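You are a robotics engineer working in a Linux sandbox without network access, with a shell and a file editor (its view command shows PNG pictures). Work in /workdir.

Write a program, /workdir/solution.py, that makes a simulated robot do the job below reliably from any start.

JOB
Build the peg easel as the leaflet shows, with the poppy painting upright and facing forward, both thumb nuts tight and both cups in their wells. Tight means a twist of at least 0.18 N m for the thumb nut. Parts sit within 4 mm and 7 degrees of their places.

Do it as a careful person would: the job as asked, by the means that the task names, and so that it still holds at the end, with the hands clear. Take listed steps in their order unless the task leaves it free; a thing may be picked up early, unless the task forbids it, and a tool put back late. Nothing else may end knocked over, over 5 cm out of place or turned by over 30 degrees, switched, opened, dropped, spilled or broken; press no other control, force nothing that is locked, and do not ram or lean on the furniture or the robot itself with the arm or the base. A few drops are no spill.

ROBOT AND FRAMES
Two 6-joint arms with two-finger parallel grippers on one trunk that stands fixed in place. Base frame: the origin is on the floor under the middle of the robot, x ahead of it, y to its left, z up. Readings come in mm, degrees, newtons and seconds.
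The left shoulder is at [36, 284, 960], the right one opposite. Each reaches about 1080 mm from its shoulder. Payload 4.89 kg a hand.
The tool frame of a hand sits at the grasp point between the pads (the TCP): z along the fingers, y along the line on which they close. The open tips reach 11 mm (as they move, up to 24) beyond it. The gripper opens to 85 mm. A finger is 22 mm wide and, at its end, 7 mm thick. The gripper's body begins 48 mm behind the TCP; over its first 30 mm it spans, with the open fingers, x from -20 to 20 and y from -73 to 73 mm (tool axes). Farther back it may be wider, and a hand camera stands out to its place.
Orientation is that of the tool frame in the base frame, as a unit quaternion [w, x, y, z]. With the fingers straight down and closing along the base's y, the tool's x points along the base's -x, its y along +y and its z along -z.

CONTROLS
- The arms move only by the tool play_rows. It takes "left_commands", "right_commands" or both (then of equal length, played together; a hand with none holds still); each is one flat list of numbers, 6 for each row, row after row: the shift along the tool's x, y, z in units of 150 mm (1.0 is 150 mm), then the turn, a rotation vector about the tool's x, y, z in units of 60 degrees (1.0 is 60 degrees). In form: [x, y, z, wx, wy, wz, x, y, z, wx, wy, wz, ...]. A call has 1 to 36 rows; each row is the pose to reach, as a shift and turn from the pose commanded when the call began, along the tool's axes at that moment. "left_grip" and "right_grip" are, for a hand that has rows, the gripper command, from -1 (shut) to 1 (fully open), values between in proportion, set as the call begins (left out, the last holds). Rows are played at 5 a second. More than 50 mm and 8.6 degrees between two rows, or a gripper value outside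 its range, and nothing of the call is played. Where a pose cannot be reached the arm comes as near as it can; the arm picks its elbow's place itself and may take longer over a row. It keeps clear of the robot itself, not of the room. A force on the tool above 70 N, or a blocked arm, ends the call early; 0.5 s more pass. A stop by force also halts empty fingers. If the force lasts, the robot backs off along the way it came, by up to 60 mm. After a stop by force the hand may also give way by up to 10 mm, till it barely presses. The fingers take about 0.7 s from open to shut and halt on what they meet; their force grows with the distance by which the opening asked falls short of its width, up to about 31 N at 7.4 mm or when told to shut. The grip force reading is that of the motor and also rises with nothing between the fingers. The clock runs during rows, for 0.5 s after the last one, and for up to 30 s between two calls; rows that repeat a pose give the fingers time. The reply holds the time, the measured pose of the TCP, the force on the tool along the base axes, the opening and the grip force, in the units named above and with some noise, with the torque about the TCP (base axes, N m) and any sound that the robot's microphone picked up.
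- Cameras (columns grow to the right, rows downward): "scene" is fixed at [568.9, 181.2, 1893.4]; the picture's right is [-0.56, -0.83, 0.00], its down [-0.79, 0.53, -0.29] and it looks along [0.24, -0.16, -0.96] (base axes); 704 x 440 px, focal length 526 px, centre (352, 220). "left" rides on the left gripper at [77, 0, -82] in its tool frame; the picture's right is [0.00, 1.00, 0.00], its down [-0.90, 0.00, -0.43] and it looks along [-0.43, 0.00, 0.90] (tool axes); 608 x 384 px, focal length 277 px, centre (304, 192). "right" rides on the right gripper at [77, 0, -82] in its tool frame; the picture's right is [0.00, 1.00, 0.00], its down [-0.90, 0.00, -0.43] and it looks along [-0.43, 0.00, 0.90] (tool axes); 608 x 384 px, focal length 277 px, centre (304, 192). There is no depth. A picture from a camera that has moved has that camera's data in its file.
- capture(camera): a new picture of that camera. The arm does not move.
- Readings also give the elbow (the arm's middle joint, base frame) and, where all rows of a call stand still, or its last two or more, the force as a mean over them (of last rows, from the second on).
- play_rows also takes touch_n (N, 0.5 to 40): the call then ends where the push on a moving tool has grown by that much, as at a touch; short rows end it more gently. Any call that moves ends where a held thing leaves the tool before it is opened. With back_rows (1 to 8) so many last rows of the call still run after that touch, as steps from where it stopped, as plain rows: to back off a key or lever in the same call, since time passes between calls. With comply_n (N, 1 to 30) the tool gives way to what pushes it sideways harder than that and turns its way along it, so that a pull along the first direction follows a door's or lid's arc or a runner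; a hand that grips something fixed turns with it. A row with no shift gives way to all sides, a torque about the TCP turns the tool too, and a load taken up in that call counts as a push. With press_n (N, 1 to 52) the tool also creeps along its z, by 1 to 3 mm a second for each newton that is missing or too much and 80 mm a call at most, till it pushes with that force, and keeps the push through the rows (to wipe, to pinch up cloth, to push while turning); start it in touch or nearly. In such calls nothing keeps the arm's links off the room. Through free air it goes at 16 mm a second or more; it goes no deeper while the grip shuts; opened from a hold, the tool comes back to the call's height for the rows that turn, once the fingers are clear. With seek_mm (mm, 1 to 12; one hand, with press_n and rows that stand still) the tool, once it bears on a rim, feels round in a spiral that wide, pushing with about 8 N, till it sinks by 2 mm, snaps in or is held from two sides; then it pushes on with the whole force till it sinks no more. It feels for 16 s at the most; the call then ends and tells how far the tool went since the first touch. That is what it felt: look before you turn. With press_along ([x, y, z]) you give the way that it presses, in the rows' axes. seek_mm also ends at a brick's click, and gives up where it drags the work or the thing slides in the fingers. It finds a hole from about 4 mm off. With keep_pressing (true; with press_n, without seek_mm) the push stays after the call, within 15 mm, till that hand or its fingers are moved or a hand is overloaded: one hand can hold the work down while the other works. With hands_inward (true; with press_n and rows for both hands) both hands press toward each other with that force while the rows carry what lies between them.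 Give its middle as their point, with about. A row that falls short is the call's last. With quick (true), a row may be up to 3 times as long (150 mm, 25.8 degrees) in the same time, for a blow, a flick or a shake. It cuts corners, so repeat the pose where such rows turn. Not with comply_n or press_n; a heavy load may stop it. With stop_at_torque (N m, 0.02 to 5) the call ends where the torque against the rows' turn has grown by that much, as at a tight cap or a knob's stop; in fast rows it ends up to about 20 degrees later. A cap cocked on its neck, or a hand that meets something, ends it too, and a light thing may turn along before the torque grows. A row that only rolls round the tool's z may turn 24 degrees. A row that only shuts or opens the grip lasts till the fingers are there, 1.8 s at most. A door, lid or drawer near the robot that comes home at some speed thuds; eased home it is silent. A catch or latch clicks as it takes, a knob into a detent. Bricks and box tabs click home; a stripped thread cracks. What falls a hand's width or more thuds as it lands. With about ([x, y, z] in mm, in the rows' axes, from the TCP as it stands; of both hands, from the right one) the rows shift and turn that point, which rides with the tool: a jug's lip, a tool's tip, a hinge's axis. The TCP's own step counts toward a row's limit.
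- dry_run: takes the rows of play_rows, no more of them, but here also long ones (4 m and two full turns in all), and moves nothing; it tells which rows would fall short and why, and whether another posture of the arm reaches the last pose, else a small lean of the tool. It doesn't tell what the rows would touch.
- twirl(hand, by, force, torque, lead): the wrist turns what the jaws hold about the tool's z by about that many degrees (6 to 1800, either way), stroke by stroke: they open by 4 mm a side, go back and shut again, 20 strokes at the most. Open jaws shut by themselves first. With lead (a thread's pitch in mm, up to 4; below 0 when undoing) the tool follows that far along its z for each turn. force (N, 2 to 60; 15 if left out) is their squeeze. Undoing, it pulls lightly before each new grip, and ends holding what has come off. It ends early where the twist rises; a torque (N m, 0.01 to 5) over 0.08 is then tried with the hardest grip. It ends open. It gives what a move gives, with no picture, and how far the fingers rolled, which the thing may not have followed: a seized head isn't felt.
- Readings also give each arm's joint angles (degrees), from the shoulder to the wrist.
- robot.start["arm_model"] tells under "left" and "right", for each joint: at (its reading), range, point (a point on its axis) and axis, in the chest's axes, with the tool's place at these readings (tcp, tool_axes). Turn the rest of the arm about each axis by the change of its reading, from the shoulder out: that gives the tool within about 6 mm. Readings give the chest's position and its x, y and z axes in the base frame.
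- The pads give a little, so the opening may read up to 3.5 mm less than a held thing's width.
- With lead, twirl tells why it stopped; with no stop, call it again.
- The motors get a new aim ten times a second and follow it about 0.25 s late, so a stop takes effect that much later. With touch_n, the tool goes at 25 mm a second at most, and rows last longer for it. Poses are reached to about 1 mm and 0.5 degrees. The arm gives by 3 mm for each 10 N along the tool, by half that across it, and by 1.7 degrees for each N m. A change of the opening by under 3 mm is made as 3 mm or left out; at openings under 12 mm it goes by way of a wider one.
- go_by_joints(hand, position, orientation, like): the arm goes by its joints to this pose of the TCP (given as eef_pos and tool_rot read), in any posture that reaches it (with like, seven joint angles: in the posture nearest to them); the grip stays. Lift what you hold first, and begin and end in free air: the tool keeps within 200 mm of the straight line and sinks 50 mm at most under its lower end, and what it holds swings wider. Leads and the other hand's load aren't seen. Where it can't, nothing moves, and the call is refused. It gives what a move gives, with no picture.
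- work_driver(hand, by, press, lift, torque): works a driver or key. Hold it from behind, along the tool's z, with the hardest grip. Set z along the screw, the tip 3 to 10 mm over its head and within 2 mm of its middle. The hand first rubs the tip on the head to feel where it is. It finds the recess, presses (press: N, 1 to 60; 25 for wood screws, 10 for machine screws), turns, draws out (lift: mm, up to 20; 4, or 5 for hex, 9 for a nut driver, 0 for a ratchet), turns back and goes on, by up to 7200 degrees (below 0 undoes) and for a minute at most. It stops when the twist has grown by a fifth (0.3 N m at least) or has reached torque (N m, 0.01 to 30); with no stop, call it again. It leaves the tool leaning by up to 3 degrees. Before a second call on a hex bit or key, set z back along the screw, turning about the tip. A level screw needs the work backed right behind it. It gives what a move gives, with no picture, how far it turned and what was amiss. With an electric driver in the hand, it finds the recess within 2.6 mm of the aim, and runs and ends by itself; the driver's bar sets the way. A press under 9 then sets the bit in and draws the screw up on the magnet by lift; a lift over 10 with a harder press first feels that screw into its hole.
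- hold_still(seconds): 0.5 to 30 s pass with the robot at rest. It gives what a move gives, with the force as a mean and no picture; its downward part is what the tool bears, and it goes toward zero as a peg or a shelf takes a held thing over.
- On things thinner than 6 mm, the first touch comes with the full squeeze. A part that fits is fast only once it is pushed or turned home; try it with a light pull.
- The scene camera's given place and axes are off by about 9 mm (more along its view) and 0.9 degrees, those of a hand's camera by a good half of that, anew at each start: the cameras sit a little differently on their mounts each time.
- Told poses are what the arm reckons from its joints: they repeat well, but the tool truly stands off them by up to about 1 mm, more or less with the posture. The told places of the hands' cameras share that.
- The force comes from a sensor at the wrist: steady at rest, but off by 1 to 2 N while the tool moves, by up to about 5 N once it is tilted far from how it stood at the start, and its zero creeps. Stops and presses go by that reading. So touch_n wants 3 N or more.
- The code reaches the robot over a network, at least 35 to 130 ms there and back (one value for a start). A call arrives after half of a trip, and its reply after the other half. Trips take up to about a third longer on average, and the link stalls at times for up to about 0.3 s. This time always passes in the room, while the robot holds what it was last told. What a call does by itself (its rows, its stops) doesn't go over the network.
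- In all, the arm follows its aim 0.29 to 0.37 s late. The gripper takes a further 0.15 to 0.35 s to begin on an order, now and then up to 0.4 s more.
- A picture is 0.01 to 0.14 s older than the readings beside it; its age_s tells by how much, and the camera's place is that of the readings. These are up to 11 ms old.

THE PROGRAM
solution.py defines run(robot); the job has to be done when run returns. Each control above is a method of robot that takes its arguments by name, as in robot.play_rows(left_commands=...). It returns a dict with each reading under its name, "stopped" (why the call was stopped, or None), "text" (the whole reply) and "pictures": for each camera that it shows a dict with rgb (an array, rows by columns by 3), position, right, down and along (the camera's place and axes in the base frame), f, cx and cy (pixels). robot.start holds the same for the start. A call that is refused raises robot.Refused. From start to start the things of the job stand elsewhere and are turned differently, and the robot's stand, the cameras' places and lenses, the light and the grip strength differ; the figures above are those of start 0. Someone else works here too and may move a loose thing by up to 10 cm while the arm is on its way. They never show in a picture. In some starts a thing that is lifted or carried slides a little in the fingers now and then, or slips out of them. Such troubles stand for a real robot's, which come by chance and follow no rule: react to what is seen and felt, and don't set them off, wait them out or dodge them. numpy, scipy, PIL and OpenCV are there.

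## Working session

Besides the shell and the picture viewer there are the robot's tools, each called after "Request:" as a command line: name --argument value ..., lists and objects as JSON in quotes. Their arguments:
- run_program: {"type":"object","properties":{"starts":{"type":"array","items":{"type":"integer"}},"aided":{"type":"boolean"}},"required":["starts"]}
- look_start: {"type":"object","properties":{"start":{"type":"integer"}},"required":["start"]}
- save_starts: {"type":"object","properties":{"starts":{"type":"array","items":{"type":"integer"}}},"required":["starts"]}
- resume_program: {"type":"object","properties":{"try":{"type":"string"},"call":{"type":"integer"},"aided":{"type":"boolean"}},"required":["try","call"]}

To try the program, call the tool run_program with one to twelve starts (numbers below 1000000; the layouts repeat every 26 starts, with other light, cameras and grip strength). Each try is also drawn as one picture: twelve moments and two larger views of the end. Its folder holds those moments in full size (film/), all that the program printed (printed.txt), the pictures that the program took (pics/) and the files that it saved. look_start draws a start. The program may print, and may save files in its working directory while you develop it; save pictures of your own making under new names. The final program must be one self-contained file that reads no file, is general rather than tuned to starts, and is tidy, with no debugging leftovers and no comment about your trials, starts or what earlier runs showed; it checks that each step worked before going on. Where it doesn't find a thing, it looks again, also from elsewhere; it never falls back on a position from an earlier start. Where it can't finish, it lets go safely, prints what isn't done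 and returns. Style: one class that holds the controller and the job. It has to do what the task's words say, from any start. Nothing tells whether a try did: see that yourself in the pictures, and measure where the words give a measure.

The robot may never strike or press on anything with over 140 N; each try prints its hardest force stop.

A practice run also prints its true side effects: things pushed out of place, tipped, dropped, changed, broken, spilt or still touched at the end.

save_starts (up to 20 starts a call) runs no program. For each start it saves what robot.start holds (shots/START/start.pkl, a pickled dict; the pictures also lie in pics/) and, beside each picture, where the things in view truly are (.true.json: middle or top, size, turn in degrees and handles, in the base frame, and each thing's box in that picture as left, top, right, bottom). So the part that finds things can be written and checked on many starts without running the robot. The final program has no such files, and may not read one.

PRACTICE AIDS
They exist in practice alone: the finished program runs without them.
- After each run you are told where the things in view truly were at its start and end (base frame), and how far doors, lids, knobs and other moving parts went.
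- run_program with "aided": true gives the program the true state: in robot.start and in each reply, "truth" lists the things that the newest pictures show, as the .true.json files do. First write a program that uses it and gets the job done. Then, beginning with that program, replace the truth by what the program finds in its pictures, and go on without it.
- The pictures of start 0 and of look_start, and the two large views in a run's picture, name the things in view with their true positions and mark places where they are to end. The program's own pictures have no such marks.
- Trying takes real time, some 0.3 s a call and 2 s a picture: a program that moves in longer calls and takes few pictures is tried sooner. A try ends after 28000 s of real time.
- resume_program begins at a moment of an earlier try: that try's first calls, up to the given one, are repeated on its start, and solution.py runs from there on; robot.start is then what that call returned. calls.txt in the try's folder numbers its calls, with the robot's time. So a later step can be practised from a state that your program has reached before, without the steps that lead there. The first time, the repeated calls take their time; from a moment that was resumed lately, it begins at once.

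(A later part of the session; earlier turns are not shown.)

```bash
cd /workdir; cat src/60_plan.py src/70_hand.py
```

```text
    # ------------------------------------------------------------ choosing grasps

    def strain(self, side, poses, gap, without=(), brush=0.0):
        """The cost of the tool passing through poses: low with room and reach to spare, infinite without.

        After setbacks the costs are shaken, so that another way gets its turn.
        """
        joints, spare = self.solve_joints(side, poses)
        if spare.min() < 3 or np.abs(np.diff(joints, axis=0)).max() > 60:
            return np.inf
        least = 40.0
        for pose in poses:
            balls = self.body(side, pose, gap)
            balls[:, 3] += 4 * (balls[:, 3] > 12)
            least = min(least, self.room(balls, without, ground=6) + brush)
            if least < 1.2:
                return np.inf
        roll, shake = np.abs(joints[:, 5]).max(), self.doubt * self.random.random()
        return 8 / least + 20 / (spare.min() + 5) + roll / 400 + max(roll - 155, 0) / 8 + shake

    def pick_options(self, side, thing, pose):
        """For each grasp that can take the thing at pose: its cost, the thing's pose as a twin, and the opening."""
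        options, family = {}, self.family(thing)
        if thing.model.round and abs(pose[2, 2]) < 0.99:
            pose = frame(pose[:3, 3], pose[:3, 2], np.cross(UP, pose[:3, 2]))
        for index, grasp in enumerate(thing.model.grasps):
            tools = [(pose @ twin, pose @ twin @ grasp.pose) for twin in thing.model.twins]
            tools = [pair for pair in tools if pair[1][2, 2] < -0.5 and abs(pair[1][2, 1]) < 0.8]
            for place, tool in tools:
                path = [tool, tool @ shift(z=-20), tool @ shift(z=-60), shift(z=40) @ tool]
                for margin, brush, extra in ((14, 0, 0), (7, 0, 1), (6, 2.5, 6)):
                    cost = extra + 2 * (1 + tool[2, 2]) + 2 * abs(tool[2, 1]) + grasp.cost
                    if cost < options.get(index, [np.inf])[0]:
                        cost += self.strain(side, path, grasp.width + margin, family[:1], brush)
                        if cost < options.get(index, [np.inf])[0]:
                            options[index] = (cost, place, grasp.width + margin)
        return options

    def seat_of(self, task, twin, height=0.0):
        """A part's pose on the base, height mm short of its seat, as the uprights that take it really stand."""
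        pose = shift(*-height * task.way) @ task.seat @ twin
        hosts = [t for t in self.all_of(UPRIGHT) if t.seat is not None and np.sign(t.seat[0, 3]) in task.hosts]
        if not hosts:
            return pose
        top = UPRIGHT.cloud[UPRIGHT.cloud[:, 2] > 170]
        meant, real = (np.vstack([carry(getattr(t, key), top) for t in hosts]) for key in ("meant", "seat"))
        rotation = Rotation.align_vectors(real - real.mean(0), meant - meant.mean(0))[0]
        return shift(*real.mean(0)) @ spin(rotation.as_rotvec(degrees=True)) @ shift(*-meant.mean(0)) @ pose

    def approach(self, task, twin, grip, height):
        """The tool pose that holds a part height mm short of its seat."""
        return self.base.pose @ self.seat_of(task, twin, height) @ inverse(grip)

    def stop_short(self, task, grip, width):
        """How far from its seat a part comes to a stop: a nut at its thread, a peg where the fingertips would touch."""
        if task.model is not PEG:
            return THREAD_LENGTH * (task.model is NUT)
        corners = carry(inverse(grip), [[x, 0, tip(width)] for x in (-11, 11)])
        return max(0.0, 2 - corners[:, 2].min())

    def seat_option(self, side, thing, task, grip, width, brush=0.0):
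        """The cost of mounting a part that is held with this grip, and the twin of its seat that is easiest."""
        short = self.stop_short(task, grip, width)
        heights = np.linspace(short * (task.model is PEG), task.entry + 25, 3 + int(task.entry / 40))
        best = (np.inf, None)
        if short > 13 or task.model is NUT and angle(grip[:3, 2], -UP) > 8:
            return best
        for twin in task.model.twins:
            path = [self.approach(task, twin, grip, height) for height in heights]
            if path[0][2, 2] < 0.1:
                cost = self.strain(side, [path[0] @ shift(z=-45)] + path, width + 10, [thing], brush)
                best = min(best, (cost, twin), key=lambda option: option[0])
        return best

    def seat_costs(self, thing, task):
        return {side: [self.seat_option(side, thing, task, inverse(grasp.pose), grasp.width)[0]
                       for grasp in thing.model.grasps] for side in SIDES}

    def choose(self, thing, pose, follow_costs):
        """The cheapest way to take a thing at pose, given what each grasp costs afterwards; None if there is none."""
        plans = [Record(cost=cost + follow_costs[side][index], side=side, grasp=thing.model.grasps[index], pose=place,
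                        opening=opening)
                 for side in SIDES if min(follow_costs[side]) < np.inf
                 for index, (cost, place, opening) in self.pick_options(side, thing, pose).items()]
        return min((plan for plan in plans if plan.cost < np.inf), key=lambda plan: plan.cost, default=None)

    def free_places(self, thing, rest, toward):
        """Poses in which a thing would rest clear of everything else; roomy ones with y near toward come first."""
        model, places, boards = thing.model, [], self.all_of(BOARD)
        window = (self.table.near + 50, -495), (self.table.near + 300, 500)
        for (x, y), yaw in product(np.dstack(self.grid(window, 45)).reshape(-1, 2),
                                   range(0, 360, 360 if model.round and abs(rest[2, 2]) > 0.99 else 45)):
            pose = shift(x, y, self.table.height) @ turn("z", yaw) @ rest
            points = carry(pose, model.cloud[::2])
            over = np.min([(np.abs(carry(inverse(b.pose), points)[:, :2]) - [150, 130]).max(1) for b in boards], 0)
            if points[:, 0].min() > self.table.near + 25 and (over.min() > 6 or over.max() < -12):
                lift = BOARD_THICKNESS * (over.max() < 0)
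                room = min(self.room_among(dots(points + lift * UP), [thing] + boards, 40),
                           distances(points, self.site, FOOTPRINT).min())
                if room > 12:
                    remote = abs(x - self.table.near - 110) + 0.6 * abs(y - toward)
                    places.append((remote / 10 - room, len(places), shift(z=lift) @ pose))
        return [place[2] for place in sorted(places)]

    def choose_detour(self, thing, seat_costs):
        """The cheapest way to take a thing and lay it anew that leads on to a grasp that can mount it, or None."""
        def options(pose):
            return {(side, k): option for side in SIDES for k, option in self.pick_options(side, thing, pose).items()}

        now, places = options(thing.pose), {}
        later = {(side, k): cost for side in SIDES for k, cost in enumerate(seat_costs[side])}
        stops = [options(place) for rest in thing.model.lays for toward in (thing.pose[1, 3], 0) if now
                 for place in self.free_places(thing, rest, toward)[:24]]
        for stop in 3 * stops:
            onward = min((cost + later[key] for key, (cost, _, _) in stop.items()), default=np.inf) + 5
            for key, (cost, place, _) in stop.items():
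                if cost + onward < later[key]:
                    later[key], places[key] = cost + onward, place
        plans = [Record(cost=cost + later[side, k], side=side, grasp=thing.model.grasps[k], pose=pose, opening=opening,
                        place=places[side, k])
                 for (side, k), (cost, pose, opening) in now.items() if (side, k) in places]
        return min(plans, key=lambda plan: plan.cost, default=None)

    def choose_drag(self, thing):
        """A way to draw a hemmed-in thing out with the fingertips on its top; None if there is none."""
        model, boards = thing.model, self.all_of(BOARD)
        place, half, is_rod = model.solids[0]
        points, bulk = carry(thing.pose, model.cloud) + 3 * UP, carry(thing.pose, place[:3, 3])
        top = bulk + 99 * UP * crossing(bulk[None], bulk + 99 * UP, thing.pose @ place, half, is_rod)[1]
        least, moves = min(self.room_among(dots(points), [thing]), 2) - 0.5, []
        for move in np.vstack([ring(distance, 16)[0] for distance in (20, 35, 55)]):
            way = np.vstack([points + share * move for share in (0.25, 0.5, 0.75, 1)])
            if self.room_among(dots(way), [thing]) > least and (bulk + move)[0] > self.table.near + 40:
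                room = self.room_among(dots(points + move), [thing] + boards, 60)
                moves.append((length(move) / 8 - room - 3 * self.doubt * self.random.random(), len(moves), move))
        plans, gap = [], 22 * (model is CUP and thing.pose[2, 2] > 0.6)
        for _, _, move in sorted(moves)[:10]:
            is_free = any(self.pick_options(side, thing, shift(*move) @ thing.pose) for side in SIDES)
            for side, yaw, tilt in product(SIDES, range(0, 360, 30), (0, 25, -25)):
                tool = shift(*top + 0.2 * abs(tilt) * UP) @ turn("z", yaw) @ turn("y", 180 + tilt) @ shift(z=-tip(gap))
                path = [tool @ shift(z=-50), tool, shift(*move) @ tool, shift(*move) @ tool @ shift(z=-50)]
                cost = self.strain(side, path, gap, [thing]) + abs(tilt) / 10 + 10 * (not is_free)
                plans.append(Record(cost=cost, side=side, tool=tool, move=move, gap=gap))
            if min(plan.cost for plan in plans) < 10:
                break
        return min((plan for plan in plans if plan.cost < np.inf), key=lambda plan: plan.cost, default=None)

    def base_at(self, pose):
        """Points of the base, and of what is built on it, if it stood at pose."""
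        return dots(carry(pose @ inverse(self.base.pose), self.cloud(self.base)))

    def choose_carry(self, goal):
        """A hand, a grasp and a low way by which the base gets to goal; None if there is none."""
        base, plans = self.base, []
        family = self.family(base)
        rotation = untwist(inverse(base.pose) @ goal)[5]
        ways = []
        for yaw in (rotation, rotation - 360 * np.sign(rotation))[:1 + (abs(rotation) > 150)]:
            for lift, early in product((14, 28, 48), (1, 0.5, 2)):
                steps = np.linspace(0, 1, 6 + int(abs(yaw) / 8))
                way = [shift(*(goal - base.pose)[:3, 3] * t ** early + lift * UP) @ base.pose @ turn("z", yaw * t)
                       for t in steps]
                if min(self.room(self.base_at(pose), family) for pose in way) > 6:
                    ways += [way + [goal]] * int(self.room_among(self.base_at(goal), family) > 1)
                    break
        for side, way in product(SIDES, ways):
            for index, (cost, _, opening) in self.pick_options(side, base, base.pose).items():
                grasp = BASE.grasps[index]
                path = [pose @ grasp.pose for pose in way] + [goal @ grasp.pose @ shift(z=-60)]
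                start, base.pose = base.pose, goal
                cost += self.strain(side, path[-3:], opening, family[:1])
                base.pose = start
                cost += self.strain(side, path, opening, family)
                plans.append(Record(cost=cost, side=side, grasp=grasp, pose=base.pose, opening=opening, way=way))
        return min((plan for plan in plans if plan.cost < np.inf), key=lambda plan: plan.cost, default=None)

    # ------------------------------------------------------------ taking and setting down

    def still_holds(self, side):
        thing = self.held[side]
        return bool(thing) and max(thing.width - 6, 1) < self.gap(side) < thing.width + 4

    def check_hold(self, side):
        if not self.still_holds(side):
            raise Setback(f"the {self.held[side].model.name} has left the fingers")

    def shows_depth(self, thing, pictures):
        """Whether the pictures tell how far a held thing is from its hand's camera; a cup mirrors too much for that."""
        return len(pictures) > 1 and thing.model is not CUP

    def grip_freedom(self, thing, pictures):
        free = self.shows_depth(thing, pictures) or not thing.model.round
        return self.freedom(thing, [3, 0.4, 2 if free else 0.15, 0.7, 5 if free else 1.5, 0.7], SIGHT)

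    def fit_grip(self, side, pictures):
        """Fits how a thing sits in the fingers; the hand's own picture is the first."""
        thing = self.held[side]
        start, tries, deep = thing.grip, [], self.shows_depth(thing, pictures)
        trials = [(depth, 0) for depth in (0, 3, -3, 6, -6)] if deep else [(0, 0), (0, 8)]
        for attempt in range(len(trials) + 12):
            if attempt < len(trials):
                slide, slack = shift(z=trials[attempt][0]), trials[attempt][1]
            elif max(tries)[0] < thing.model.enough:
                slide = twist(self.random.normal(size=6) * [4, 0, 3 * deep, 0, 8, 0])
            else:
                break
            thing.grip = SIGHT @ slide @ inverse(SIGHT) @ start
            self.fit(pictures, [self.grip_freedom(thing, pictures)], (5, 3, 2, 1.5), slack)
            tries.append((self.likeness(pictures, thing), attempt, thing.grip))
        likeness, _, thing.grip = max(tries)
        thing.pose = self.aim[side] @ thing.grip
        return likeness

    def measure_grip(self, side):
        self.check_hold(side)
        return self.fit_grip(side, [self.capture(side)])

    def grasp(self, thing, plan, pictures):
        """Closes the fingers on a loose thing, after a last look that it is still there."""
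        side, grasp = plan.side, plan.grasp
        thing.pose = plan.pose
        if self.arm_room(side, [plan.pose @ grasp.pose]) < 90:
            self.park_other(side)
        self.travel(side, plan.pose @ grasp.pose @ shift(z=-60), gap=plan.opening)
        pictures = [self.capture(side)] + pictures
        self.settle(pictures, thing, drifts=self.drifts(pictures))
        if self.likeness(pictures[:1], thing) < (0.85 - 0.1 * self.doubt) * thing.model.enough:
            raise Setback(f"the {thing.model.name} is no longer where it was")
        tool = self.where(thing) @ grasp.pose
        self.line(side, tool @ shift(z=-26))
        self.line(side, tool, step=5, touch_n=6)
        if apart(self.tool(side), tool)[0] > 3:
            self.line(side, tool @ shift(z=-60))
            raise Setback(f"the fingers met something on their way to the {thing.model.name}")
        self.set_gap(side, 0)
        thing.grip, thing.width, self.held[side] = inverse(grasp.pose), grasp.width, thing
        if not self.still_holds(side):
            self.draw_back(side, plan.opening)
            raise Setback(f"the fingers missed the {thing.model.name}")
        thing.pose, thing.seat = self.aim[side] @ thing.grip, None

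    def take(self, thing, plan, pictures):
        self.grasp(thing, plan, pictures)
        self.line(plan.side, shift(z=40) @ self.aim[plan.side], step=12)
        self.measure_grip(plan.side)

    def draw_back(self, side, opening):
        """Opens the fingers and draws them back."""
        self.held[side] = None
        if self.gap(side) < opening - 3:
            self.play(side, [self.aim[side]] * 5, min(opening, 85))
        if apart(self.tool(side), self.aim[side])[0] > 1.5:
            self.aim[side] = self.tool(side)
        for back in (50, 30):
            if self.solve_joints(side, self.aim[side] @ shift(z=-back))[1] > 0:
                self.line(side, self.aim[side] @ shift(z=-back), step=12)
                break

    def set_down(self, side, place):
        """Lowers what a hand holds onto place till it touches, and lets go."""
        thing = self.held[side]
        self.line(side, shift(z=6) @ place @ inverse(thing.grip), step=12)
        self.line(side, shift(z=-3) @ place @ inverse(thing.grip), step=2, touch_n=4)
        self.draw_back(side, thing.width + 12)
        thing.pose = place

    def move_base(self, goal):
        """Lifts the base a little and carries it to goal, in two goes if it is far; tells whether there was a way."""
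        base = self.base
        for _ in range(6):
            pictures = self.inspect(base, self.free_hand(base))
            distance, turned = apart(base.pose, goal)
            if distance < 10 and turned < 4:
                return True
            if self.room_among(self.base_at(goal), self.family(base)) < 2:
                return False
            stops = [goal] + [goal @ turn("z", yaw) for yaw in (90, -90, 180) if distance > 15]
            plan = next(filter(None, map(self.choose_carry, stops)), None)
            if plan is None:
                return False
            self.park_other(plan.side)
            self.grasp(base, plan, pictures)
            self.line(plan.side, plan.way[0] @ plan.grasp.pose, step=8)
            if self.play(plan.side, [pose @ plan.grasp.pose for pose in plan.way[1:-1]]):
                raise Setback("the base was stopped on its way")
            self.set_down(plan.side, plan.way[-1])
        raise Setback("the base does not stay at its place")

    def make_room(self):
        """Lays the loose thing elsewhere that is nearest to the base or to its site."""
        balls = np.vstack([self.base_at(self.base.pose), self.base_at(self.site)])
        thing = min((t for t in self.loose() if t is not self.base),
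                    key=lambda t: self.room_among(balls, [other for other in self.things if other is not t], 500))
        pictures = self.inspect(thing, self.free_hand(thing))
        plan = self.choose(thing, thing.pose, {side: [0] * len(thing.model.grasps) for side in SIDES})
        if plan is None:
            return self.drag(thing)
        self.take(thing, plan, pictures)
        self.put_away(plan.side)

    def lay_down(self, side, place):
        thing = self.held[side]
        self.travel(side, shift(z=40) @ place @ inverse(thing.grip))
        self.measure_grip(side)
        self.set_down(side, place)

    def put_away(self, side):
        """Lays what a hand holds at a free place: as it lies best, or else as it hangs."""
        thing = self.held[side]
        model = thing.model
        for rest in (model.rests[0], resting(DOWN @ thing.grip, model.cloud, model.middle)):
            places = self.free_places(thing, rest, thing.pose[1, 3])[:100]
            for place, twin in product(places, model.twins[::3] if model.round else model.twins):
                tool = place @ twin @ inverse(thing.grip)
                path = [tool, tool @ shift(z=-50), shift(z=40) @ tool]
                if tool[2, 2] < -0.5 and self.strain(side, path, thing.width + 12, [thing]) < np.inf:
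                    return self.lay_down(side, place @ twin)
        raise Setback(f"there is no place to lay the {model.name}")

    def drag(self, thing):
        """Draws a thing that no grasp can take to where there is more room."""
        plan = self.choose_drag(thing)
        if plan is None:
            raise Setback(f"no grasp can take the {thing.model.name}")
        side, tool = plan.side, plan.tool
        self.park_other(side)
        self.travel(side, tool @ shift(z=-50), gap=plan.gap)
        self.line(side, shift(z=10) @ tool)
        if self.line(side, shift(z=-5) @ tool, step=2, touch_n=3):
            shares = np.linspace(0, 1, int(length(plan.move) / 3))
            rows = [shift(*share * plan.move) @ self.aim[side] for share in shares]
            self.play(side, rows, press_n=4, press_along=(-tool[2, :3]).tolist())
            thing.pose = shift(*plan.move) @ thing.pose
        self.line(side, shift(z=10) @ self.aim[side], step=5)
        self.line(side, self.aim[side] @ shift(z=-40))

    def fetch(self, task):
        """Takes a part for task in a grasp that can mount it, laying it down anew first if need be; gives the hand."""
        for _ in range(6):
            things = [t for t in self.loose() if t.model is task.model]
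            costs = self.seat_costs(things[0], task)
            plans = [self.choose(t, t.pose, costs) for t in things]
            thing, plan = min(zip(things, plans), key=lambda pair: pair[1].cost if pair[1] else np.inf)
            pictures = self.inspect(thing, plan.side if plan else self.free_hand(thing))
            costs = self.seat_costs(thing, task)
            plan = self.choose(thing, thing.pose, costs)
            if plan:
                self.take(thing, plan, pictures)
                return plan.side
            plan = self.choose_detour(thing, costs)
            if plan:
                self.take(thing, plan, pictures)
                self.lay_down(plan.side, plan.place)
            else:
                self.drag(thing)
        raise Setback(f"the {task.model.name} cannot be brought into a fit grasp")
```

```bash
cd /workdir; cat src/75_mount.py src/77_nut.py
```

```text
    # ------------------------------------------------------------ mounting

    def fit_easel(self, pictures, part=None):
        """Fits the base, its uprights and a held or just mounted part to pictures; the first one sets the frame."""
        base = self.base
        base.pose = frame(np.r_[base.pose[:2, 3], self.table.height], UP, base.pose[:3, 1] * [1, 1, 0])
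        unknowns = [self.freedom(base, [3, 3, 0.7, 0.2, 0.2, 1.5]), *self.drifts(pictures)]
        for upright in self.all_of(UPRIGHT):
            if upright.seat is not None and upright is not part:
                upright.seat = upright.meant
                unknowns.append(self.freedom(upright, [0.1, 0.1, 0.4, 0.3, 0.4, 0.3],
                                             upright.seat @ shift(z=SOCKET_DEPTH / 2)))
        if part:
            is_held = part.seat is None
            unknowns.append(self.grip_freedom(part, pictures) if is_held else self.freedom(part, [1, 1, 3, 1, 1, 1]))
        self.fit(pictures, unknowns, (5, 3, 2, 1.5, 1.2))

    def find_easel(self, pictures):
        """Fits the easel to pictures, also where it has slid a little."""
        self.fit_easel(pictures)
        if self.agreement(pictures, self.base)[0] < 0.55:
            self.fit(pictures, [self.freedom(self.base, [8, 8, 0.1, 0.1, 0.1, 4])], (4, 3, 2), slack=14)
            self.fit_easel(pictures)

    def check_easel(self, pictures):
        share, points = self.agreement(pictures, self.base)
        if points > 40 and share < 0.55:
            raise Setback("the easel is not where it was")

    def observe(self, side, earlier=(), afresh=True):
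        """Looks with both hands at the easel and at the part in the hand of side."""
        self.check_hold(side)
        thing = self.held[side]
        pictures = [self.capture(side), self.capture(OTHER[side])]
        if self.in_sight(pictures[1], self.cloud(thing), thing).mean() < 0.05:
            pictures.pop()
        pictures += earlier
        if afresh:
            self.find_easel(pictures)
            self.fit_grip(side, pictures[:1] if thing.model is CUP else pictures)
        self.fit_easel(pictures, thing)
        self.check_easel(pictures)
        return pictures

    def watch(self, side, task, earlier=()):
        """Brings the free hand's camera to where it sees a held part meet its place; tells whether it could."""
        thing, other = self.held[side], OTHER[side]
        height = min(task.tight + 4, self.height_left(side, task))
        coming = [self.approach(task, task.twin, thing.grip, h) for h in (height, max(height - 25, 0))]
        points = np.vstack([carry(coming[0] @ thing.grip, ring(15, 8)[0] + mouth - depth * UP)
                            for mouth in task.mouths for depth in task.depths])
        eyes = [carry(self.aim[side], LENS[:3, 3])] + [picture.told[:3, 3] for picture in earlier]
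        thing.pose = coming[0] @ thing.grip
        pose = self.vantage(other, points, 160 + 30 * len(task.mouths), task.slants, eyes, coming=coming)
        thing.pose = self.aim[side] @ thing.grip
        if pose is not None:
            self.travel(other, pose, gap=85)
        return pose is not None

    def way(self, task):
        return self.base.pose[:3, :3] @ task.way

    def offsets(self, task, pose):
        """How far a part at pose is from its seat along its way, and how its mouths stand off that way."""
        off = carry(pose, task.mouths) - carry(self.base.pose @ self.seat_of(task, task.twin), task.mouths)
        heights = -off @ self.way(task)
        return heights.mean(), off + np.outer(heights, self.way(task))

    def height_left(self, side, task):
        return self.offsets(task, self.aim[side] @ self.held[side].grip)[0]

    def run_up(self, side, task, height):
        """The joints lag a little behind their aims, so a part always arrives the way that it is to go on."""
        poses = [self.approach(task, task.twin, self.held[side].grip, height + h) for h in (8, 8, 6, 4, 2, 0)]
        self.line(side, poses[0], step=10)
        self.play(side, poses)

    def align(self, side, task):
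        """Lines a held part up just short of where it fits tightly, by what the cameras show of both."""
        thing = self.held[side]
        self.watch(side, task)
        earlier = self.observe(side)[1:]
        for attempt in range(1, 6):
            self.run_up(side, task, task.tight + 4)
            if attempt == 1 and not self.watch(side, task, earlier):
                earlier = []
            self.observe(side, earlier, afresh=attempt == 1)
            misses = self.offsets(task, thing.pose)[1]
            miss = max(length(misses.mean(0)), 0.5 * length(misses).max())
            turned = apart(self.base.pose @ self.seat_of(task, task.twin), thing.pose)[1]
            if miss < task.play + 0.1 * attempt and turned < 0.7 + 0.1 * attempt:
                break

    def advance(self, side, task, height, force, step=3):
        """Moves a held part on along its way till it is height mm short of its seat or meets this force."""
        thing, free = self.held[side], self.force(side)
        aside = self.offsets(task, self.aim[side] @ thing.grip)[1].mean(0)
        goal = shift(*aside) @ self.approach(task, task.twin, thing.grip, height)
        if not self.line(side, goal, step=step, touch_n=force):
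            self.ease(side, free)
        self.check_hold(side)

    def press(self, side, task, force, **options):
        along, free = self.aim[side][:3, :3].T @ self.way(task), self.force(side)
        self.play(side, [self.aim[side]] * 4, press_n=force, press_along=along.tolist(), **options)
        self.ease(side, free)
        self.check_hold(side)

    def withdraw(self, side, task):
        """Draws a held part off the easel, the way it came."""
        height, misses = self.offsets(task, self.aim[side] @ self.held[side].grip)
        if height < task.entry + 12 and length(misses).max() < 30:
            self.line(side, shift(*self.way(task) * (height - task.entry - 14)) @ self.aim[side], step=6)

    def dab(self, side, task):
        """Tries a small part on its place with light touches, ever farther round its aim; tells whether it went in."""
        thing = self.held[side]
        bottom = self.stop_short(task, thing.grip, thing.width) - 3
        across = frame(np.zeros(3), self.way(task), [0, 1, 0])
        for k in range(20):
            aside = shift(*carry(across @ turn("z", 137.5 * k), [0.45 * np.sqrt(k), 0, 0]))
            self.play(side, [aside @ self.approach(task, task.twin, thing.grip, task.tight + h) for h in (8, 8, 5, 3)])
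            self.line(side, aside @ self.approach(task, task.twin, thing.grip, bottom), step=1.5, touch_n=4)
            self.check_hold(side)
            if self.height_left(side, task) < task.tight - 4:
                return True
        return False

    def enter(self, side, task, feel):
        """Gets a lined-up part past its mouth, pressing or feeling round if it catches; tells whether it is in."""
        if task.model is NUT or task.model is CUP:
            return self.dab(side, task)
        inside = task.tight - 3.5
        self.advance(side, task, inside - 3, 5, step=1.5)
        self.observe(side)
        if self.height_left(side, task) > inside and task.model is not PEG:
            self.press(side, task, 8, **({"seek_mm": 3} if feel else {}))
            self.observe(side)
        return self.height_left(side, task) < inside

    def slide_home(self, side, task):
        """Moves a part that is past its mouth on to its seat."""
        thing = self.held[side]
        short = self.stop_short(task, thing.grip, thing.width)
        for attempt in range(4 * (self.height_left(side, task) > short + 1.5)):
            if task.model is PEG:
                self.advance(side, task, short or -1, 4)
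                self.observe(side)
            else:
                self.advance(side, task, short - 3, 6 + 5 * attempt)
            if self.height_left(side, task) < short + 2:
                return
            if task.model is not PEG:
                self.press(side, task, 9 + 4 * attempt, comply_n=2)
                self.observe(side)
                if self.height_left(side, task) < short + 2:
                    return

    def book(self, task, thing, height):
        """Books a part as mounted, height mm short of its seat."""
        thing.meant, thing.seat = task.seat @ task.twin, self.seat_of(task, task.twin, height)
        task.part = thing

    def bring(self, task):
        """Fetches a part, unless a hand holds it already, and carries it to its place; gives the hand."""
        side = next((s for s in SIDES if self.held[s]), None) or self.fetch(task)
        thing = self.held[side]
        for brush in (0, 1.5):
            cost, twin = self.seat_option(side, thing, task, thing.grip, thing.width, brush)
            if cost < np.inf:
                break
        else:
            raise Setback(f"the {thing.model.name} sits badly in the fingers")
        task.twin = twin
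        self.travel(side, self.approach(task, twin, thing.grip, task.entry + 20))
        self.measure_grip(side)
        return side

    def take_hold_again(self, task, pictures):
        """Grasps a part that sits on the easel but is not home; gives the hand."""
        thing, plans = task.part, []
        for side, grasp in product(SIDES, thing.model.grasps):
            grip = inverse(grasp.pose)
            cost, twin = self.seat_option(side, thing, task, grip, grasp.width)
            if cost < np.inf:
                plans.append(Record(cost=cost + grasp.cost + self.stop_short(task, grip, grasp.width), side=side,
                                    twin=twin, grasp=grasp, opening=grasp.width + 10,
                                    pose=self.where(thing) @ inverse(task.twin) @ twin))
        if not plans:
            raise Setback(f"no grasp can reach the {thing.model.name} on the easel")
        plan = min(plans, key=lambda option: option.cost)
        thing.seat, task.twin = thing.seat @ inverse(task.twin) @ plan.twin, plan.twin
        thing.meant = task.seat @ plan.twin
        self.grasp(thing, plan, pictures)
        task.part = None
        self.watch(plan.side, task)
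        self.observe(plan.side)
        return plan.side

    def push_home(self, task):
        """Taps a peg that sits in its hole the rest of the way with the shut fingers; one long push would wedge it."""
        thing = task.part
        height = self.offsets(task, self.where(thing))[0]
        pushes = [pinch([0, 0, PEG_HEAD], tilt, 0)[0] for tilt in (0, 15)] + pinch([-6, 0, PEG_HEAD + 11], 90, 0)
        grips = [inverse(push.pose) for push in pushes]
        plans = [(*self.seat_option(side, thing, task, grip, 0), side, grip) for side in SIDES for grip in grips]
        cost, twin, side, grip = min(plans, key=lambda plan: plan[0] - 4 * plan[3][2, 2] ** 2)
        if cost == np.inf:
            raise Setback("no hand can reach the peg on the easel")
        before = self.approach(task, twin, grip, task.entry + 15)
        self.travel(side, before, gap=0)
        if not self.line(side, self.approach(task, twin, grip, height + 3), step=5, touch_n=4):
            self.play(side, [self.approach(task, twin, grip, h + back)
                             for h in np.arange(height - 2, -3.5, -2) for back in (0, 0, 0, 4, 4, 4)])
        self.line(side, before, step=12)
        thing.seat = self.seat_of(task, task.twin)

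    def fit_seat(self, task, pictures):
        """Fits how a part sits on the easel, trying all heights at which it may have stuck; tells its likeness."""
        thing, tries = task.part, []
        self.find_easel(pictures)
        self.fit_easel(pictures, thing)
        for height in [None, 0, 4, 8, 13, task.tight, task.entry]:
            if height is not None:
                thing.seat = self.seat_of(task, task.twin, height)
                self.fit(pictures, [self.freedom(thing, [2, 2, 3, 2, 2, 2])], (4, 3, 2, 1.5), slack=5)
            tries.append((self.likeness(pictures, thing), len(tries), thing.seat))
        likeness, _, thing.seat = max(tries)
        if thing.model.round:
            thing.seat = frame(thing.seat[:3, 3], thing.seat[:3, 2], thing.meant[:3, 1])
        return likeness

    def examine(self, task):
        """Looks at a part on the easel and fits how it sits; gives the pictures, or None if it is gone."""
        thing, pictures = task.part, []
        pose, start = self.where(thing), thing.seat
        points = carry(pose, thing.model.cloud[::2])
        points = points[self.room_for_eyes(points, thing)]
        slants = LEVEL if task.model is PEG and self.yaw > 0 else (35, 55, 70)
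        for side in sorted(SIDES, key=lambda s: -SIDES[s] * (pose[1, 3] - self.base.pose[1, 3] + 1)):
            pictures += self.look_at(side, points, 180 + 0.7 * thing.model.radius, 2, slants, thing)
            if pictures and self.fit_seat(task, pictures) > 0.85 * thing.model.enough:
                if self.agreement(pictures, self.base)[0] > 0.55:
                    return pictures
            thing.seat = start
        self.check_easel(pictures)
        return None

    def room_for_eyes(self, points, thing):
        """Which points of a mounted part lie outside the other parts."""
        return np.min([distances(points, self.where(t) @ place, half, is_rod) for t in self.family(self.base)
                       if t is not thing for place, half, is_rod in t.model.solids], axis=0) > 0.5

    def is_home(self, task):
        thing = task.part
        height, misses = self.offsets(task, self.where(thing))
        in_line = length(misses).max() < (4 if task.hosts else 2.6) and angle(thing.seat[:3, 2], thing.meant[:3, 2]) < 6
        return -4 < height < 2.4 and in_line and (task.fast or task.model is not NUT)

    def install(self, task):
        """Mounts one part and makes sure that it sits."""
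        for _ in range(6):
            if task.part:
                pictures = self.examine(task)
                task.unseen = 0 if pictures else task.unseen + 1
                if task.unseen == 2:
                    self.lose(task.part)
                    task.part, task.unseen = None, 0
                if not pictures:
                    raise Setback(f"the {task.model.name} is not seen on the easel")
                if self.is_home(task):
                    return
                if task.model is PEG:
                    self.push_home(task)
                    continue
                if task.model is NUT and self.offsets(task, self.where(task.part))[0] < THREAD_LENGTH + 3:
                    self.tighten(task, pictures)
                    continue
                side = self.take_hold_again(task, pictures)
            else:
                side = self.bring(task)
            thing = self.held[side]
            for attempt in range(4):
                height, misses = self.offsets(task, thing.pose)
                if height < task.tight - 3.5 and length(misses).max() < 2.6:
                    break
                if attempt == 3:
                    raise Setback(f"the {thing.model.name} does not go in")
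                self.withdraw(side, task)
                self.align(side, task)
                if self.enter(side, task, feel=attempt > 0):
                    break
            self.slide_home(side, task)
            self.book(task, thing, max(self.height_left(side, task), 0))
            self.draw_back(side, thing.width + 10)
        raise Setback(f"the {task.model.name} does not go home")

    # ------------------------------------------------------------ work with both hands

    def ledge_pose(self):
        return self.base.pose @ self.seat_of(next(task for task in self.tasks if task.model is LEDGE), EYE)

    def choose_hands(self, task, options, gap, spots, rolls):
        """The best option (side, grip, cost) for a hand at a mounted part, with the other one's grasp on the ledge."""
        plans = []
        for side, grip, cost in options:
            tool = self.approach(task, EYE, grip, 0)
            cost += self.strain(side, [tool @ shift(z=-back) for back in (6, 25, 55)], gap, [task.part], 2)
            bodies = [self.body(side, tool @ twist([0, 0, z, 0, 0, roll]), gap) for roll in rolls for z in (0, -55)]
            for spot, tilt in product(spots, (45, 53, 61)) if cost < np.inf else ():
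                for grasp in pinch([spot, 0, 5], tilt * np.sign(spot), 54):
                    path = [self.ledge_pose() @ grasp.pose @ shift(z=-back) for back in (0, 30, 60)]
                    room = min(self.between(body, self.other_arm(side, pose)) for body in bodies for pose in path[::2])
                    if room > 12:
                        strain = self.strain(OTHER[side], path, LEDGE_OPENING, self.all_of(LEDGE)) + 40 / room
                        plans.append(Record(cost=cost + strain - tilt / 30, side=side, grip=grip, gap=gap,
                                            end=np.sign(spot), grasp=grasp))
        plan = min((plan for plan in plans if plan.cost < np.inf), key=lambda plan: plan.cost, default=None)
        if plan is None:
            raise Setback(f"the hands cannot reach the {task.model.name} and the ledge at once")
        return plan

    def reach_in(self, side, goal):
        self.line(side, goal @ shift(z=-22))
        if self.line(side, goal, step=5, touch_n=6) and apart(self.tool(side), goal)[0] > 2.5:
            raise Setback("the fingers met something at the easel")

    @contextmanager
    def hands_at(self, task, plan, pictures, height):
        """Sets open fingers round a part, height mm short of its seat, while the other hand holds the ledge.

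        That keeps the light easel from sliding along, and takes the weight off the pegs.
        """
        side, helper = plan.side, OTHER[plan.side]
        waiting = self.ledge_pose() @ plan.grasp.pose @ shift(z=-60)
        self.park_other(helper)
        self.travel(helper, waiting, gap=LEDGE_OPENING)
        self.travel(side, self.approach(task, EYE, plan.grip, 0) @ shift(z=-55), gap=max(plan.gap, NUT_OPENING))
        if apart(self.aim[helper], waiting)[0] > 5:
            raise Setback("the arms block each other")
        latest = [self.capture(side), self.capture(helper)]
        self.find_easel(latest + pictures)
        self.fit_easel(latest + pictures, task.part)
        self.check_easel(latest)
        hold, pivot = self.ledge_pose() @ plan.grasp.pose, self.ledge_pose() @ shift(95 * plan.end, 0, 10)
        try:
            self.set_gap(side, plan.gap)
            self.reach_in(helper, hold)
            self.set_gap(helper, 0)
            if abs(self.gap(helper) - 53) > 5:
                raise Setback("the fingers missed the ledge")
            self.play(helper, [pivot @ shift(z=2) @ turn("y", 1.2 * plan.end) @ inverse(pivot) @ hold] * 3)
            self.reach_in(side, self.approach(task, EYE, plan.grip, height))
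            yield
            task.part.seat = self.seat_of(task, task.twin)
        finally:
            self.draw_back(side, plan.gap)
            if self.gap(helper) < LEDGE_OPENING - 5:
                self.play(helper, [hold] * 3)
            self.draw_back(helper, LEDGE_OPENING)

    def pull_home(self, task, pictures, height):
        """Draws a peg under the ledge into its hole, by the end that stands out behind the upright."""
        options = []
        for side, tilt, roll in product(SIDES, (22, 28, 34), (90, -90)):
            corner = shift(0, 6.1 - 8 * np.tan(np.radians(tilt)), -UPRIGHT_DEPTH) @ turn("x", tilt)
            options.append((side, inverse(corner @ shift(0, -11, -tip(PEG_OPENING)) @ turn("z", roll)), tilt / 6))
        plan, way = self.choose_hands(task, options, PEG_OPENING, [95 * task.hosts[0]], [0]), self.way(task)
        with self.hands_at(task, plan, pictures, -2):
            self.line(plan.side, shift(*-6 * way) @ self.aim[plan.side], step=0.7, touch_n=3)
            self.set_gap(plan.side, 0)
            if self.gap(plan.side) > 1:
                self.line(plan.side, shift(*(height + 3) * way) @ self.aim[plan.side], step=0.7, touch_n=4)

    def wrist_roll(self, side, pose):
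        """The last joint's angle at a pose, counted so that turning a nut on lowers it."""
        return SIDES[side] * self.solve_joints(side, pose)[0][5]

    def stroke(self, side, goal, gap, sink=0.0, **options):
        """Sets the fingers and rolls the wrist to the angle goal, sinking by sink mm; tells why it stopped, if so."""
        degrees = self.wrist_roll(side, self.aim[side]) - goal
        shares = np.linspace(0, 1, 1 + int(np.ceil(abs(degrees) / 23.9)))
        rows = np.outer(shares, [0, 0, sink / 150, 0, 0, degrees / 60])
        options.update({side + "_commands": rows.ravel().tolist(), side + "_grip": gap / 42.5 - 1})
        stopped = self.call("play_rows", **options)["stopped"]
        self.aim[side] = self.tool(side) if stopped else self.aim[side] @ shift(z=sink) @ turn("z", degrees)
        return stopped

    def run_down(self, side, height):
        """Turns a nut down that is height mm short of its seat; tells whether it came tight there.

        Weak fingers slip on it before the first of the torques is reached, so the next ones ask for less.
        """
        lead = 2 * STROKE / 360 * THREAD_PITCH
        for _ in range(int((THREAD_LENGTH + 3) / lead)):
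            self.stroke(side, STROKE, NUT_OPENING)
            stopped = self.stroke(side, -STROKE, 21, min(lead, height), stop_at_torque=0.12)
            height = max(height - lead, 0)
            if stopped:
                break
        for torque in NUT_TORQUES:
            reply = self.call("twirl", hand=side, by=90, force=15, torque=torque, lead=0.0)
            self.aim[side] = self.tool(side)
            if "twist" in (reply["stopped"] or ""):
                return height < 1.5
        return False

    def tighten(self, task, pictures):
        """Tightens a nut that sits on its stud."""
        height = float(np.clip(self.offsets(task, self.where(task.part))[0], 0, THREAD_LENGTH))
        tool = self.approach(task, EYE, inverse(NUT_GRASP), 0)
        options = [(side, inverse(turn("z", -self.wrist_roll(side, tool)) @ NUT_GRASP), 0) for side in SIDES]
        plan = self.choose_hands(task, options, NUT_OPENING, (87, -87), range(0, 360, 45))
        with self.hands_at(task, plan, pictures, height):
            task.fast = self.run_down(plan.side, height)
```

```bash
cd /workdir; cat src/80_job.py src/50_look.py
```

```text
    # ------------------------------------------------------------ the job

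    def task(self, model, seat, entry, tight=None, play=0.4, mouths=((0, 0, 0),), hosts=(), way=-MAST[:3, 2],
             slants=STEEP):
        """A part's seat on the base and how it gets there.

        The part goes along way; entry and tight tell how far before the seat it first meets the easel and where its
        mouths (points of the part) have to be right within play. hosts are the sides of the uprights that take it.
        """
        return Record(model=model, seat=seat, entry=entry, tight=tight or entry, play=play, hosts=hosts, way=way,
                      mouths=np.array(mouths, float), slants=slants, depths=(2, 16) if slants is LEVEL else (2,),
                      yaw=-90 if model is UPRIGHT or model is PEG else 90, twin=EYE,
                      part=None, unseen=0, checks=0, crept=False, fast=False, done=False)

    def leaflet(self):
        """The tasks in the order of the leaflet."""
        feet, both = MAST @ shift(z=-SOCKET_DEPTH), (-1, 1)

        def pair(y, z):
            return [(-60, y, z), (60, y, z)]

        return ([self.task(UPRIGHT, feet @ shift(-60 * sign), SOCKET_DEPTH) for sign in both]
                + [self.task(PEG, feet @ shift(-60 * sign, -8, 56) @ turn("x", 90), 26, mouths=[(0, 0, -26)],
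                             hosts=[-sign], way=MAST[:3, 1]) for sign in both]
                + [self.task(LEDGE, feet @ shift(0, -11, 63.5), 206.5, 176.5, 0.5, pair(11, 0), both, slants=LEVEL),
                   self.task(PAINTING, feet @ shift(0, -17, 83.5), 15, 10, 0.7, pair(0, 0)),
                   self.task(HOLDER, feet @ shift(0, -11, 204.5), 65.5, 26.5, 0.6, pair(11, 9), both, slants=LEVEL),
                   self.task(RAIL, feet @ shift(z=240), 30, 30, 0.6, pair(0, 0), both, slants=LEVEL)]
                + [self.task(NUT, feet @ shift(60 * sign, 0, 256), 14, hosts=[sign], slants=LEVEL) for sign in both]
                + [self.task(CUP, shift(45 * sign, -78.5, 20), 10, way=-UP) for sign in both])

    def stand(self, task):
        """Where the base is worked on: between the boards, near the table's edge and away from the next long part.

        With its front away from the robot, it is turned a little so that the nearer arm gets round to the wells.
        """
        x = np.clip(EASY_REACH, self.table.near + 118, self.table.near + 148)
        y = np.mean([board.pose[1, 3] for board in self.all_of(BOARD)])
        yaw = task.yaw + 1.5 * np.degrees(np.arctan2(y, x)) * (task.yaw > 0)
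        aside = 25 * np.sign(y - self.middle(self.all_of(UPRIGHT if task.yaw < 0 else LEDGE)[0])[1])
        places = []
        for ahead, left in product(np.arange(0, max(FULL_REACH - x, 1), 10), range(-40, 41, 4)):
            pose = shift(x + ahead, y + left, self.table.height) @ turn("z", yaw)
            room = self.room_among(self.base_at(pose), self.family(self.base), 10)
            places.append((2 * ahead + abs(left - aside) - 20 * room, len(places), pose))
        return min(places)[2]

    def let_go(self, task, keep):
        """Frees the hands, unless keep lets one hold on to its part."""
        for side in SIDES:
            thing, self.aim[side] = self.held[side], self.tool(side)
            if not thing:
                continue
            if thing is self.base:
                flat = frame(np.r_[thing.pose[:2, 3], self.table.height], UP, thing.pose[:3, 1] * [1, 1, 0])
                if self.still_holds(side):
                    self.set_down(side, flat)
                else:
                    self.draw_back(side, thing.width + 12)
                thing.pose = flat
            elif self.still_holds(side):
                self.withdraw(side, task)
                if not keep:
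                    self.put_away(side)
            else:
                height, misses = self.offsets(task, thing.pose)
                if height < task.entry + 30 and length(misses).max() < 8:
                    self.book(task, thing, 0.0)
                else:
                    self.lose(thing)
                self.draw_back(side, thing.width + 12)

    def recover(self, task, keep):
        """After a setback: frees the hands and looks where things are."""
        self.let_go(task, keep)
        for side in SIDES:
            if not self.held[side]:
                self.park(side)
        self.inspect(self.base, self.free_hand(self.base))
        while self.lost:
            self.find_again(self.lost[-1])
            self.lost.pop()

    def review(self):
        """Looks the easel over, and takes up again the tasks whose parts are no longer in place."""
        tasks = [task for task in self.tasks if task.done and task.model is not PEG]
        if not tasks:
            return
        points = self.cloud(self.base)[::6]
        pictures = [picture for side in SIDES for picture in self.look_at(side, points, 340, 1, (35, 50))]
        self.find_easel(pictures)
        for task in tasks:
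            thing = task.part
            shown = max((self.in_sight(picture, self.cloud(thing), thing).mean() for picture in pictures), default=0)
            if shown > 0.5 and self.likeness(pictures, thing) < 0.6 * thing.model.enough:
                task.done = bool(self.examine(task)) and self.is_home(task)

    def doubt_pegs(self):
        for task in self.tasks:
            task.checks = 4 * (task.model is PEG and task.done)

    def secure_pegs(self):
        """Sets the pegs home again where carrying the base or turning a nut has worked them out."""
        covered = self.all_of(LEDGE)[0].seat is not None
        for task in self.tasks:
            while task.checks:
                task.checks -= 1
                pictures = self.examine(task)
                height = self.offsets(task, self.where(task.part))[0]
                task.crept = not pictures or height > 3.5
                if not pictures or not task.checks or not 1.5 < height < (6 if covered else task.entry):
                    task.checks, task.done = 0, covered or bool(pictures) and not task.crept
                elif covered:
                    self.pull_home(task, pictures, height)
                else:
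                    self.push_home(task)

    def do(self, task):
        """Sets the base right for a task and mounts its part, unless an earlier task turns out to need doing again."""
        if task.yaw != self.yaw or apart(self.base.pose, self.site)[0] > 35:
            self.set_base(task)
        self.secure_pegs()
        if self.next_task() is task:
            self.install(task)
            task.done, task.crept = True, False
            if task.model is NUT:
                self.doubt_pegs()

    def set_base(self, task):
        """Brings the base to its stand, laying aside what is in its way."""
        self.let_go(task, keep=False)
        self.yaw = None
        self.doubt_pegs()
        for _ in range(4):
            self.site = self.stand(task)
            if self.move_base(self.site):
                self.site, self.yaw = self.base.pose, task.yaw
                return self.review()
            self.make_room()
        raise Setback("the base cannot be carried to its place")

    def next_task(self):
        """The first task that is open, unless other kinds of parts have been built over its place."""
        tasks = list(dropwhile(lambda task: task.done, self.tasks))
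        return tasks[0] if tasks and all(t.model is tasks[0].model for t in tasks if t.done) else None

    def persist(self, step, task):
        """Does a step, and does it again after each setback."""
        self.berth = 0
        for attempt in range(8):
            try:
                self.doubt = min(max(attempt - 1, 0), 3)
                if attempt:
                    self.recover(task, keep=attempt % 2)
                return step(task)
            except TROUBLES as trouble:
                print(f"Setback: {trouble}.")
        raise Setback("too many setbacks")

    def build(self):
        self.take_stock()
        for _ in range(2 * len(self.tasks)):
            task = self.next_task()
            if task is None:
                break
            self.persist(self.do, task)
            if all(task.done for task in self.tasks):
                self.persist(lambda _: self.review(), task)

    def clear_hands(self):
        self.park_other("left")
        self.park_other("right")

    def run(self):
        for step in (self.build, lambda: self.let_go(self.next_task(), keep=False), self.clear_hands):
            try:
                step()
            except TROUBLES as trouble:
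                print(f"Cannot go on: {trouble}.")
        undone = [task.model.name for task in self.tasks if task.crept or not task.done]
        print("Not done: " + ", ".join(undone) if undone else "The easel is built.")


def run(robot):
    EaselBuilder(robot).run()

    # ------------------------------------------------------------ looking

    def survey(self, jitter):
        """Pictures of the whole table from both hands."""
        views = [(800, 440, 330, -10, 8), (840, 280, 300, -80, 5), (830, 40, 320, -70, -12),
                 (810, 60, 320, 0, 0), (820, 90, 290, 100, 8), (800, 300, 320, 70, 12)]
        pictures = []
        for side, sign in SIDES.items():
            if self.held[side]:
                continue
            self.park_other(side)
            for view in views:
                x, y, distance, yaw, pitch = view + jitter * self.random.normal(size=5) * [30, 40, 15, 15, 5]
                pose = turn("z", yaw * sign) @ turn("y", pitch) @ DOWN
                pose = shift(*[x, y * sign, self.table.height] - carry(pose @ LENS, [0, -36, distance + 10])) @ pose
                if self.route(side, pose) is not None:
                    self.travel(side, pose, gap=85)
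                    pictures.append(self.capture(side))
        return pictures

    def calibrate(self, pictures, things, reaches, slack=0):
        """Fits how the cameras sit on the hands together with the poses of things."""
        unknowns = [self.unknown(self.mount, side, [5, 5, 6, 0.6, 0.6, 0.6]) for side in SIDES]
        for thing in things:
            flat = thing.model is BASE or thing.model is BOARD
            unknowns.append(self.freedom(thing, [10, 10, 0.05, 0.05, 0.05, 5] if flat else [3, 3, 2, 2, 2, 2]))
        self.fit(pictures, unknowns, reaches, slack)

    def find_base(self, pictures):
        """Finds the base, and with it roughly how the cameras sit on the hands."""
        for pose in self.outline_guesses(BASE, BASE.rests[0], pictures, self.window(), 3):
            base, self.mount = self.new_thing(BASE, pose), {side: EYE for side in SIDES}
            self.calibrate(pictures, [base], (4, 4, 3, 2, 1.5, 1.5), slack=14)
            if self.likeness(pictures, base) > self.enough(BASE):
                self.base, self.things = base, [base]
                return

    def sharpen(self, pictures):
        """Calibrates the cameras on all large things that are known, and then takes out each picture's own drift."""
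        things, drifts = [t for t in self.things if t.model.colour in ("wood", "board")], self.drifts(pictures)
        self.calibrate(pictures, things, (3, 2, 1.5))
        self.fit(pictures, drifts, (3, 2, 1.5), also=things)

    def find_edges(self, pictures):
        """Finds the table's near edge, and the foot of the leaflet behind the boards."""
        boards = np.mean([board.pose[0, 3] for board in self.all_of(BOARD)])
        grid = self.grid(((boards - 290, -500), (boards - 165, 500)), 2.0)
        edges = self.slopes_from_above(pictures, "canvas", grid, self.table.height).real.mean(1)
        self.table.near, self.table.far = grid[0][np.argmax(edges), 0], boards + 170

    def window(self, beyond=0):
        """The corners of the part of the table on which things are looked for."""
        near, far = self.table.near or 600, self.table.far or 1060
        return np.array([(near, -590 - beyond), (far + beyond, 590 + beyond)])

    def find_all(self, model, count, pictures):
        """Adds things of a model to the known ones, till there are count of them."""
        rests = model.rests if self.doubt else model.rests[:1]
        for likeness, thing in self.search(model, pictures, self.window(), rests, 3 + 2 * count + self.doubt):
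            if likeness > self.enough(model) and len(self.all_of(model)) < count and not self.crowded(thing):
                self.things.append(thing)
        if model is BOARD and len(self.all_of(model)) == count:
            self.sharpen(pictures)
            self.find_edges(pictures)

    def take_stock(self):
        """Finds the table's edge and every part, looking again from other places for what is missing."""
        pictures = self.survey(jitter=False)
        self.trim_cameras(pictures)
        self.balance_cameras(pictures)
        for self.doubt in range(4):
            if self.doubt:
                pictures += self.survey(jitter=True)
            if self.base:
                self.sharpen(pictures)
            else:
                self.find_base(pictures)
            for model, count in STOCK:
                if self.base and len(self.all_of(model)) < count:
                    self.find_all(model, count, pictures)
            missing = [model.name for model, count in STOCK if len(self.all_of(model)) < count]
            if not missing:
                break
        else:
            raise Setback("not found: " + ", ".join(missing))
        self.sharpen(pictures)
        self.things.append(self.new_thing(RACK, self.all_of(PAINTING)[0].pose))

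    def vantage(self, side, points, distance, slants, taken=(), without=None, coming=()):
        """A tool pose within easy reach that shows the points well, from another side than the eyes taken.

        It keeps clear of the poses that the other tool is coming to.
        """
        centre, other = points.mean(0), np.vstack([self.other_arm(side, pose) for pose in [None, *coming]])
        balls = self.body(OTHER[side], self.aim[OTHER[side]], self.gap(OTHER[side]))
        things = [(t.model, self.where(t)) for t in self.things if t is not without]
        rolls = np.array([turn("z", roll) for roll in range(0, 360, 30)])
        poses, costs = [], []
        for slant, azimuth in product({*slants, min(slants) - 15}, range(0, 360, 20)):
            ray = shift(*centre) @ turn("z", azimuth) @ turn("y", 180 - slant)
            alike = sum(max(0, 1 - angle(-ray[:3, 2], before - centre) / 60) for before in taken)
            for scale in (1, 1.25, 1.6):
                hid = 1 - self.unblocked(carry(ray, [0, 0, -scale * distance]), points, balls, things).mean()
                poses += list(ray @ rolls @ shift(0, 0.12 * scale * distance, -scale * distance) @ inverse(LENS))
                costs += [5 * hid + 4 * alike + 3 * (scale - 1) + 0.7 * (slant not in slants)] * len(rolls)
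        joints, spare = self.solve_joints(side, poses)
        effort = length((joints - self.solve_joints(side, self.aim[side])[0]) * [1, 1, 0.6, 0.6, 0.6, 0.3])
        order = [k for k in np.argsort(costs + effort / 100) if spare[k] > 10]
        clear = (poses[k] for k in order if self.free_room(side, poses[k], other, 85) > 14)
        return next((pose for pose in islice(clear, 6) if self.route(side, pose) is not None), None)

    def look_at(self, side, points, distance, count, slants=(20, 35), without=None):
        """Up to count pictures of the points from different sides."""
        pictures = []
        for _ in range(count):
            taken = [picture.told[:3, 3] for picture in pictures]
            pose = self.vantage(side, points, distance, slants, taken, without)
            if pose is None:
                self.park_other(side)
                pose = self.vantage(side, points, distance, slants, taken, without)
            if pose is None and not pictures and self.park(side):
                pose = self.vantage(side, points, distance, slants, taken, without)
            if pose is not None:
                self.travel(side, pose, gap=85)
                pictures.append(self.capture(side))
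        return pictures

    def loose(self):
        return [t for t in self.things if t.seat is None and t.model.grasps and not self.is_held(t)]

    def is_gone(self, pictures, thing):
        """Whether the pictures show a thing's place well, and the thing is not there."""
        shown = sum(self.in_sight(p, carry(thing.pose, thing.model.cloud), thing).mean() for p in pictures
                    if length(p.told[:3, 3] - self.middle(thing)) < 380)
        if shown < 1.3 or self.likeness(pictures, thing) > 0.8 * thing.model.enough:
            return False
        before = thing.pose
        if self.settle(pictures, thing, rough=True) > thing.model.enough:
            return False
        thing.pose = before
        return True

    def lose(self, thing):
        """Books a thing as fallen to the table, to be looked for."""
        thing.pose, thing.seat = shift(*self.middle(thing)[:2], self.table.height) @ thing.model.rests[0], None
        self.lost.append(thing)

    def free_hand(self, thing):
        """The empty hand that is nearest to a thing."""
        empty = [side for side in SIDES if not self.held[side]]
        return max(empty, key=lambda side: SIDES[side] * (self.middle(thing)[1] - 1))

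    def candidates(self, thing, pictures, window, count):
        """Where in the window a known thing may be instead: pairs of likeness and pose, the best first."""
        everything, family = self.things, self.family(thing)
        self.things = [t for t in everything if not any(t is member for member in family)]
        try:
            found = self.search(thing.model, pictures, window, thing.model.rests, count) if pictures else []
            return [(likeness, t.pose) for likeness, t in found if not self.crowded(t)]
        finally:
            self.things = everything

    def find_again(self, thing):
        """Looks for a thing that is missed, round its place and then all over the table; tells whether it has moved."""
        model, centre = thing.model, np.r_[self.middle(thing)[:2], self.table.height + 10]
        side, distance = self.free_hand(thing), 330 if len(self.family(thing)) == 1 else 470
        around = centre + np.vstack([ring(70, 8)[0], ring(130, 8)[0]])
        pictures = []
        for reach in (150, 1000, 1000):
            if reach < 1000:
                pictures += self.look_at(side, around, distance, 3, (10, 25), thing)
            else:
                pictures += self.survey(jitter=len(pictures) > 3)
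            window = np.clip([centre[:2] - reach, centre[:2] + reach], *self.window(90))
            for likeness, pose in self.candidates(thing, pictures, window, 5):
                if likeness > self.enough(model):
                    thing.pose = pose
                    return length((self.middle(thing) - centre)[:2]) > 8
        raise Setback(f"the {model.name} cannot be found")

    def inspect(self, thing, side):
        """Measures a loose thing from close by, and follows up whatever is seen to have been moved."""
        model = thing.model
        for _ in range(3):
            pictures = self.look_at(side, carry(thing.pose, model.cloud[::3]), 165 + 0.7 * model.radius,
                                    3 if model.round else 2, without=thing)
            others = [t for t in self.loose() if t is not thing and self.is_gone(pictures, t)]
            best = self.unstick(pictures, thing, self.settle(pictures, thing, rough=True))
            if model.round and best < 0.8:
                window = self.middle(thing)[:2] + [[-30, -30], [30, 30]]
                for likeness, pose in self.candidates(thing, pictures, window, 2):
                    if likeness > best:
                        best, thing.pose = likeness, pose
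            moved = [self.find_again(other) for other in others + [thing] * int(best < self.enough(model))]
            if best >= self.enough(model) and not any(moved):
                return pictures
        raise Setback(f"the {model.name} cannot be made out")
```

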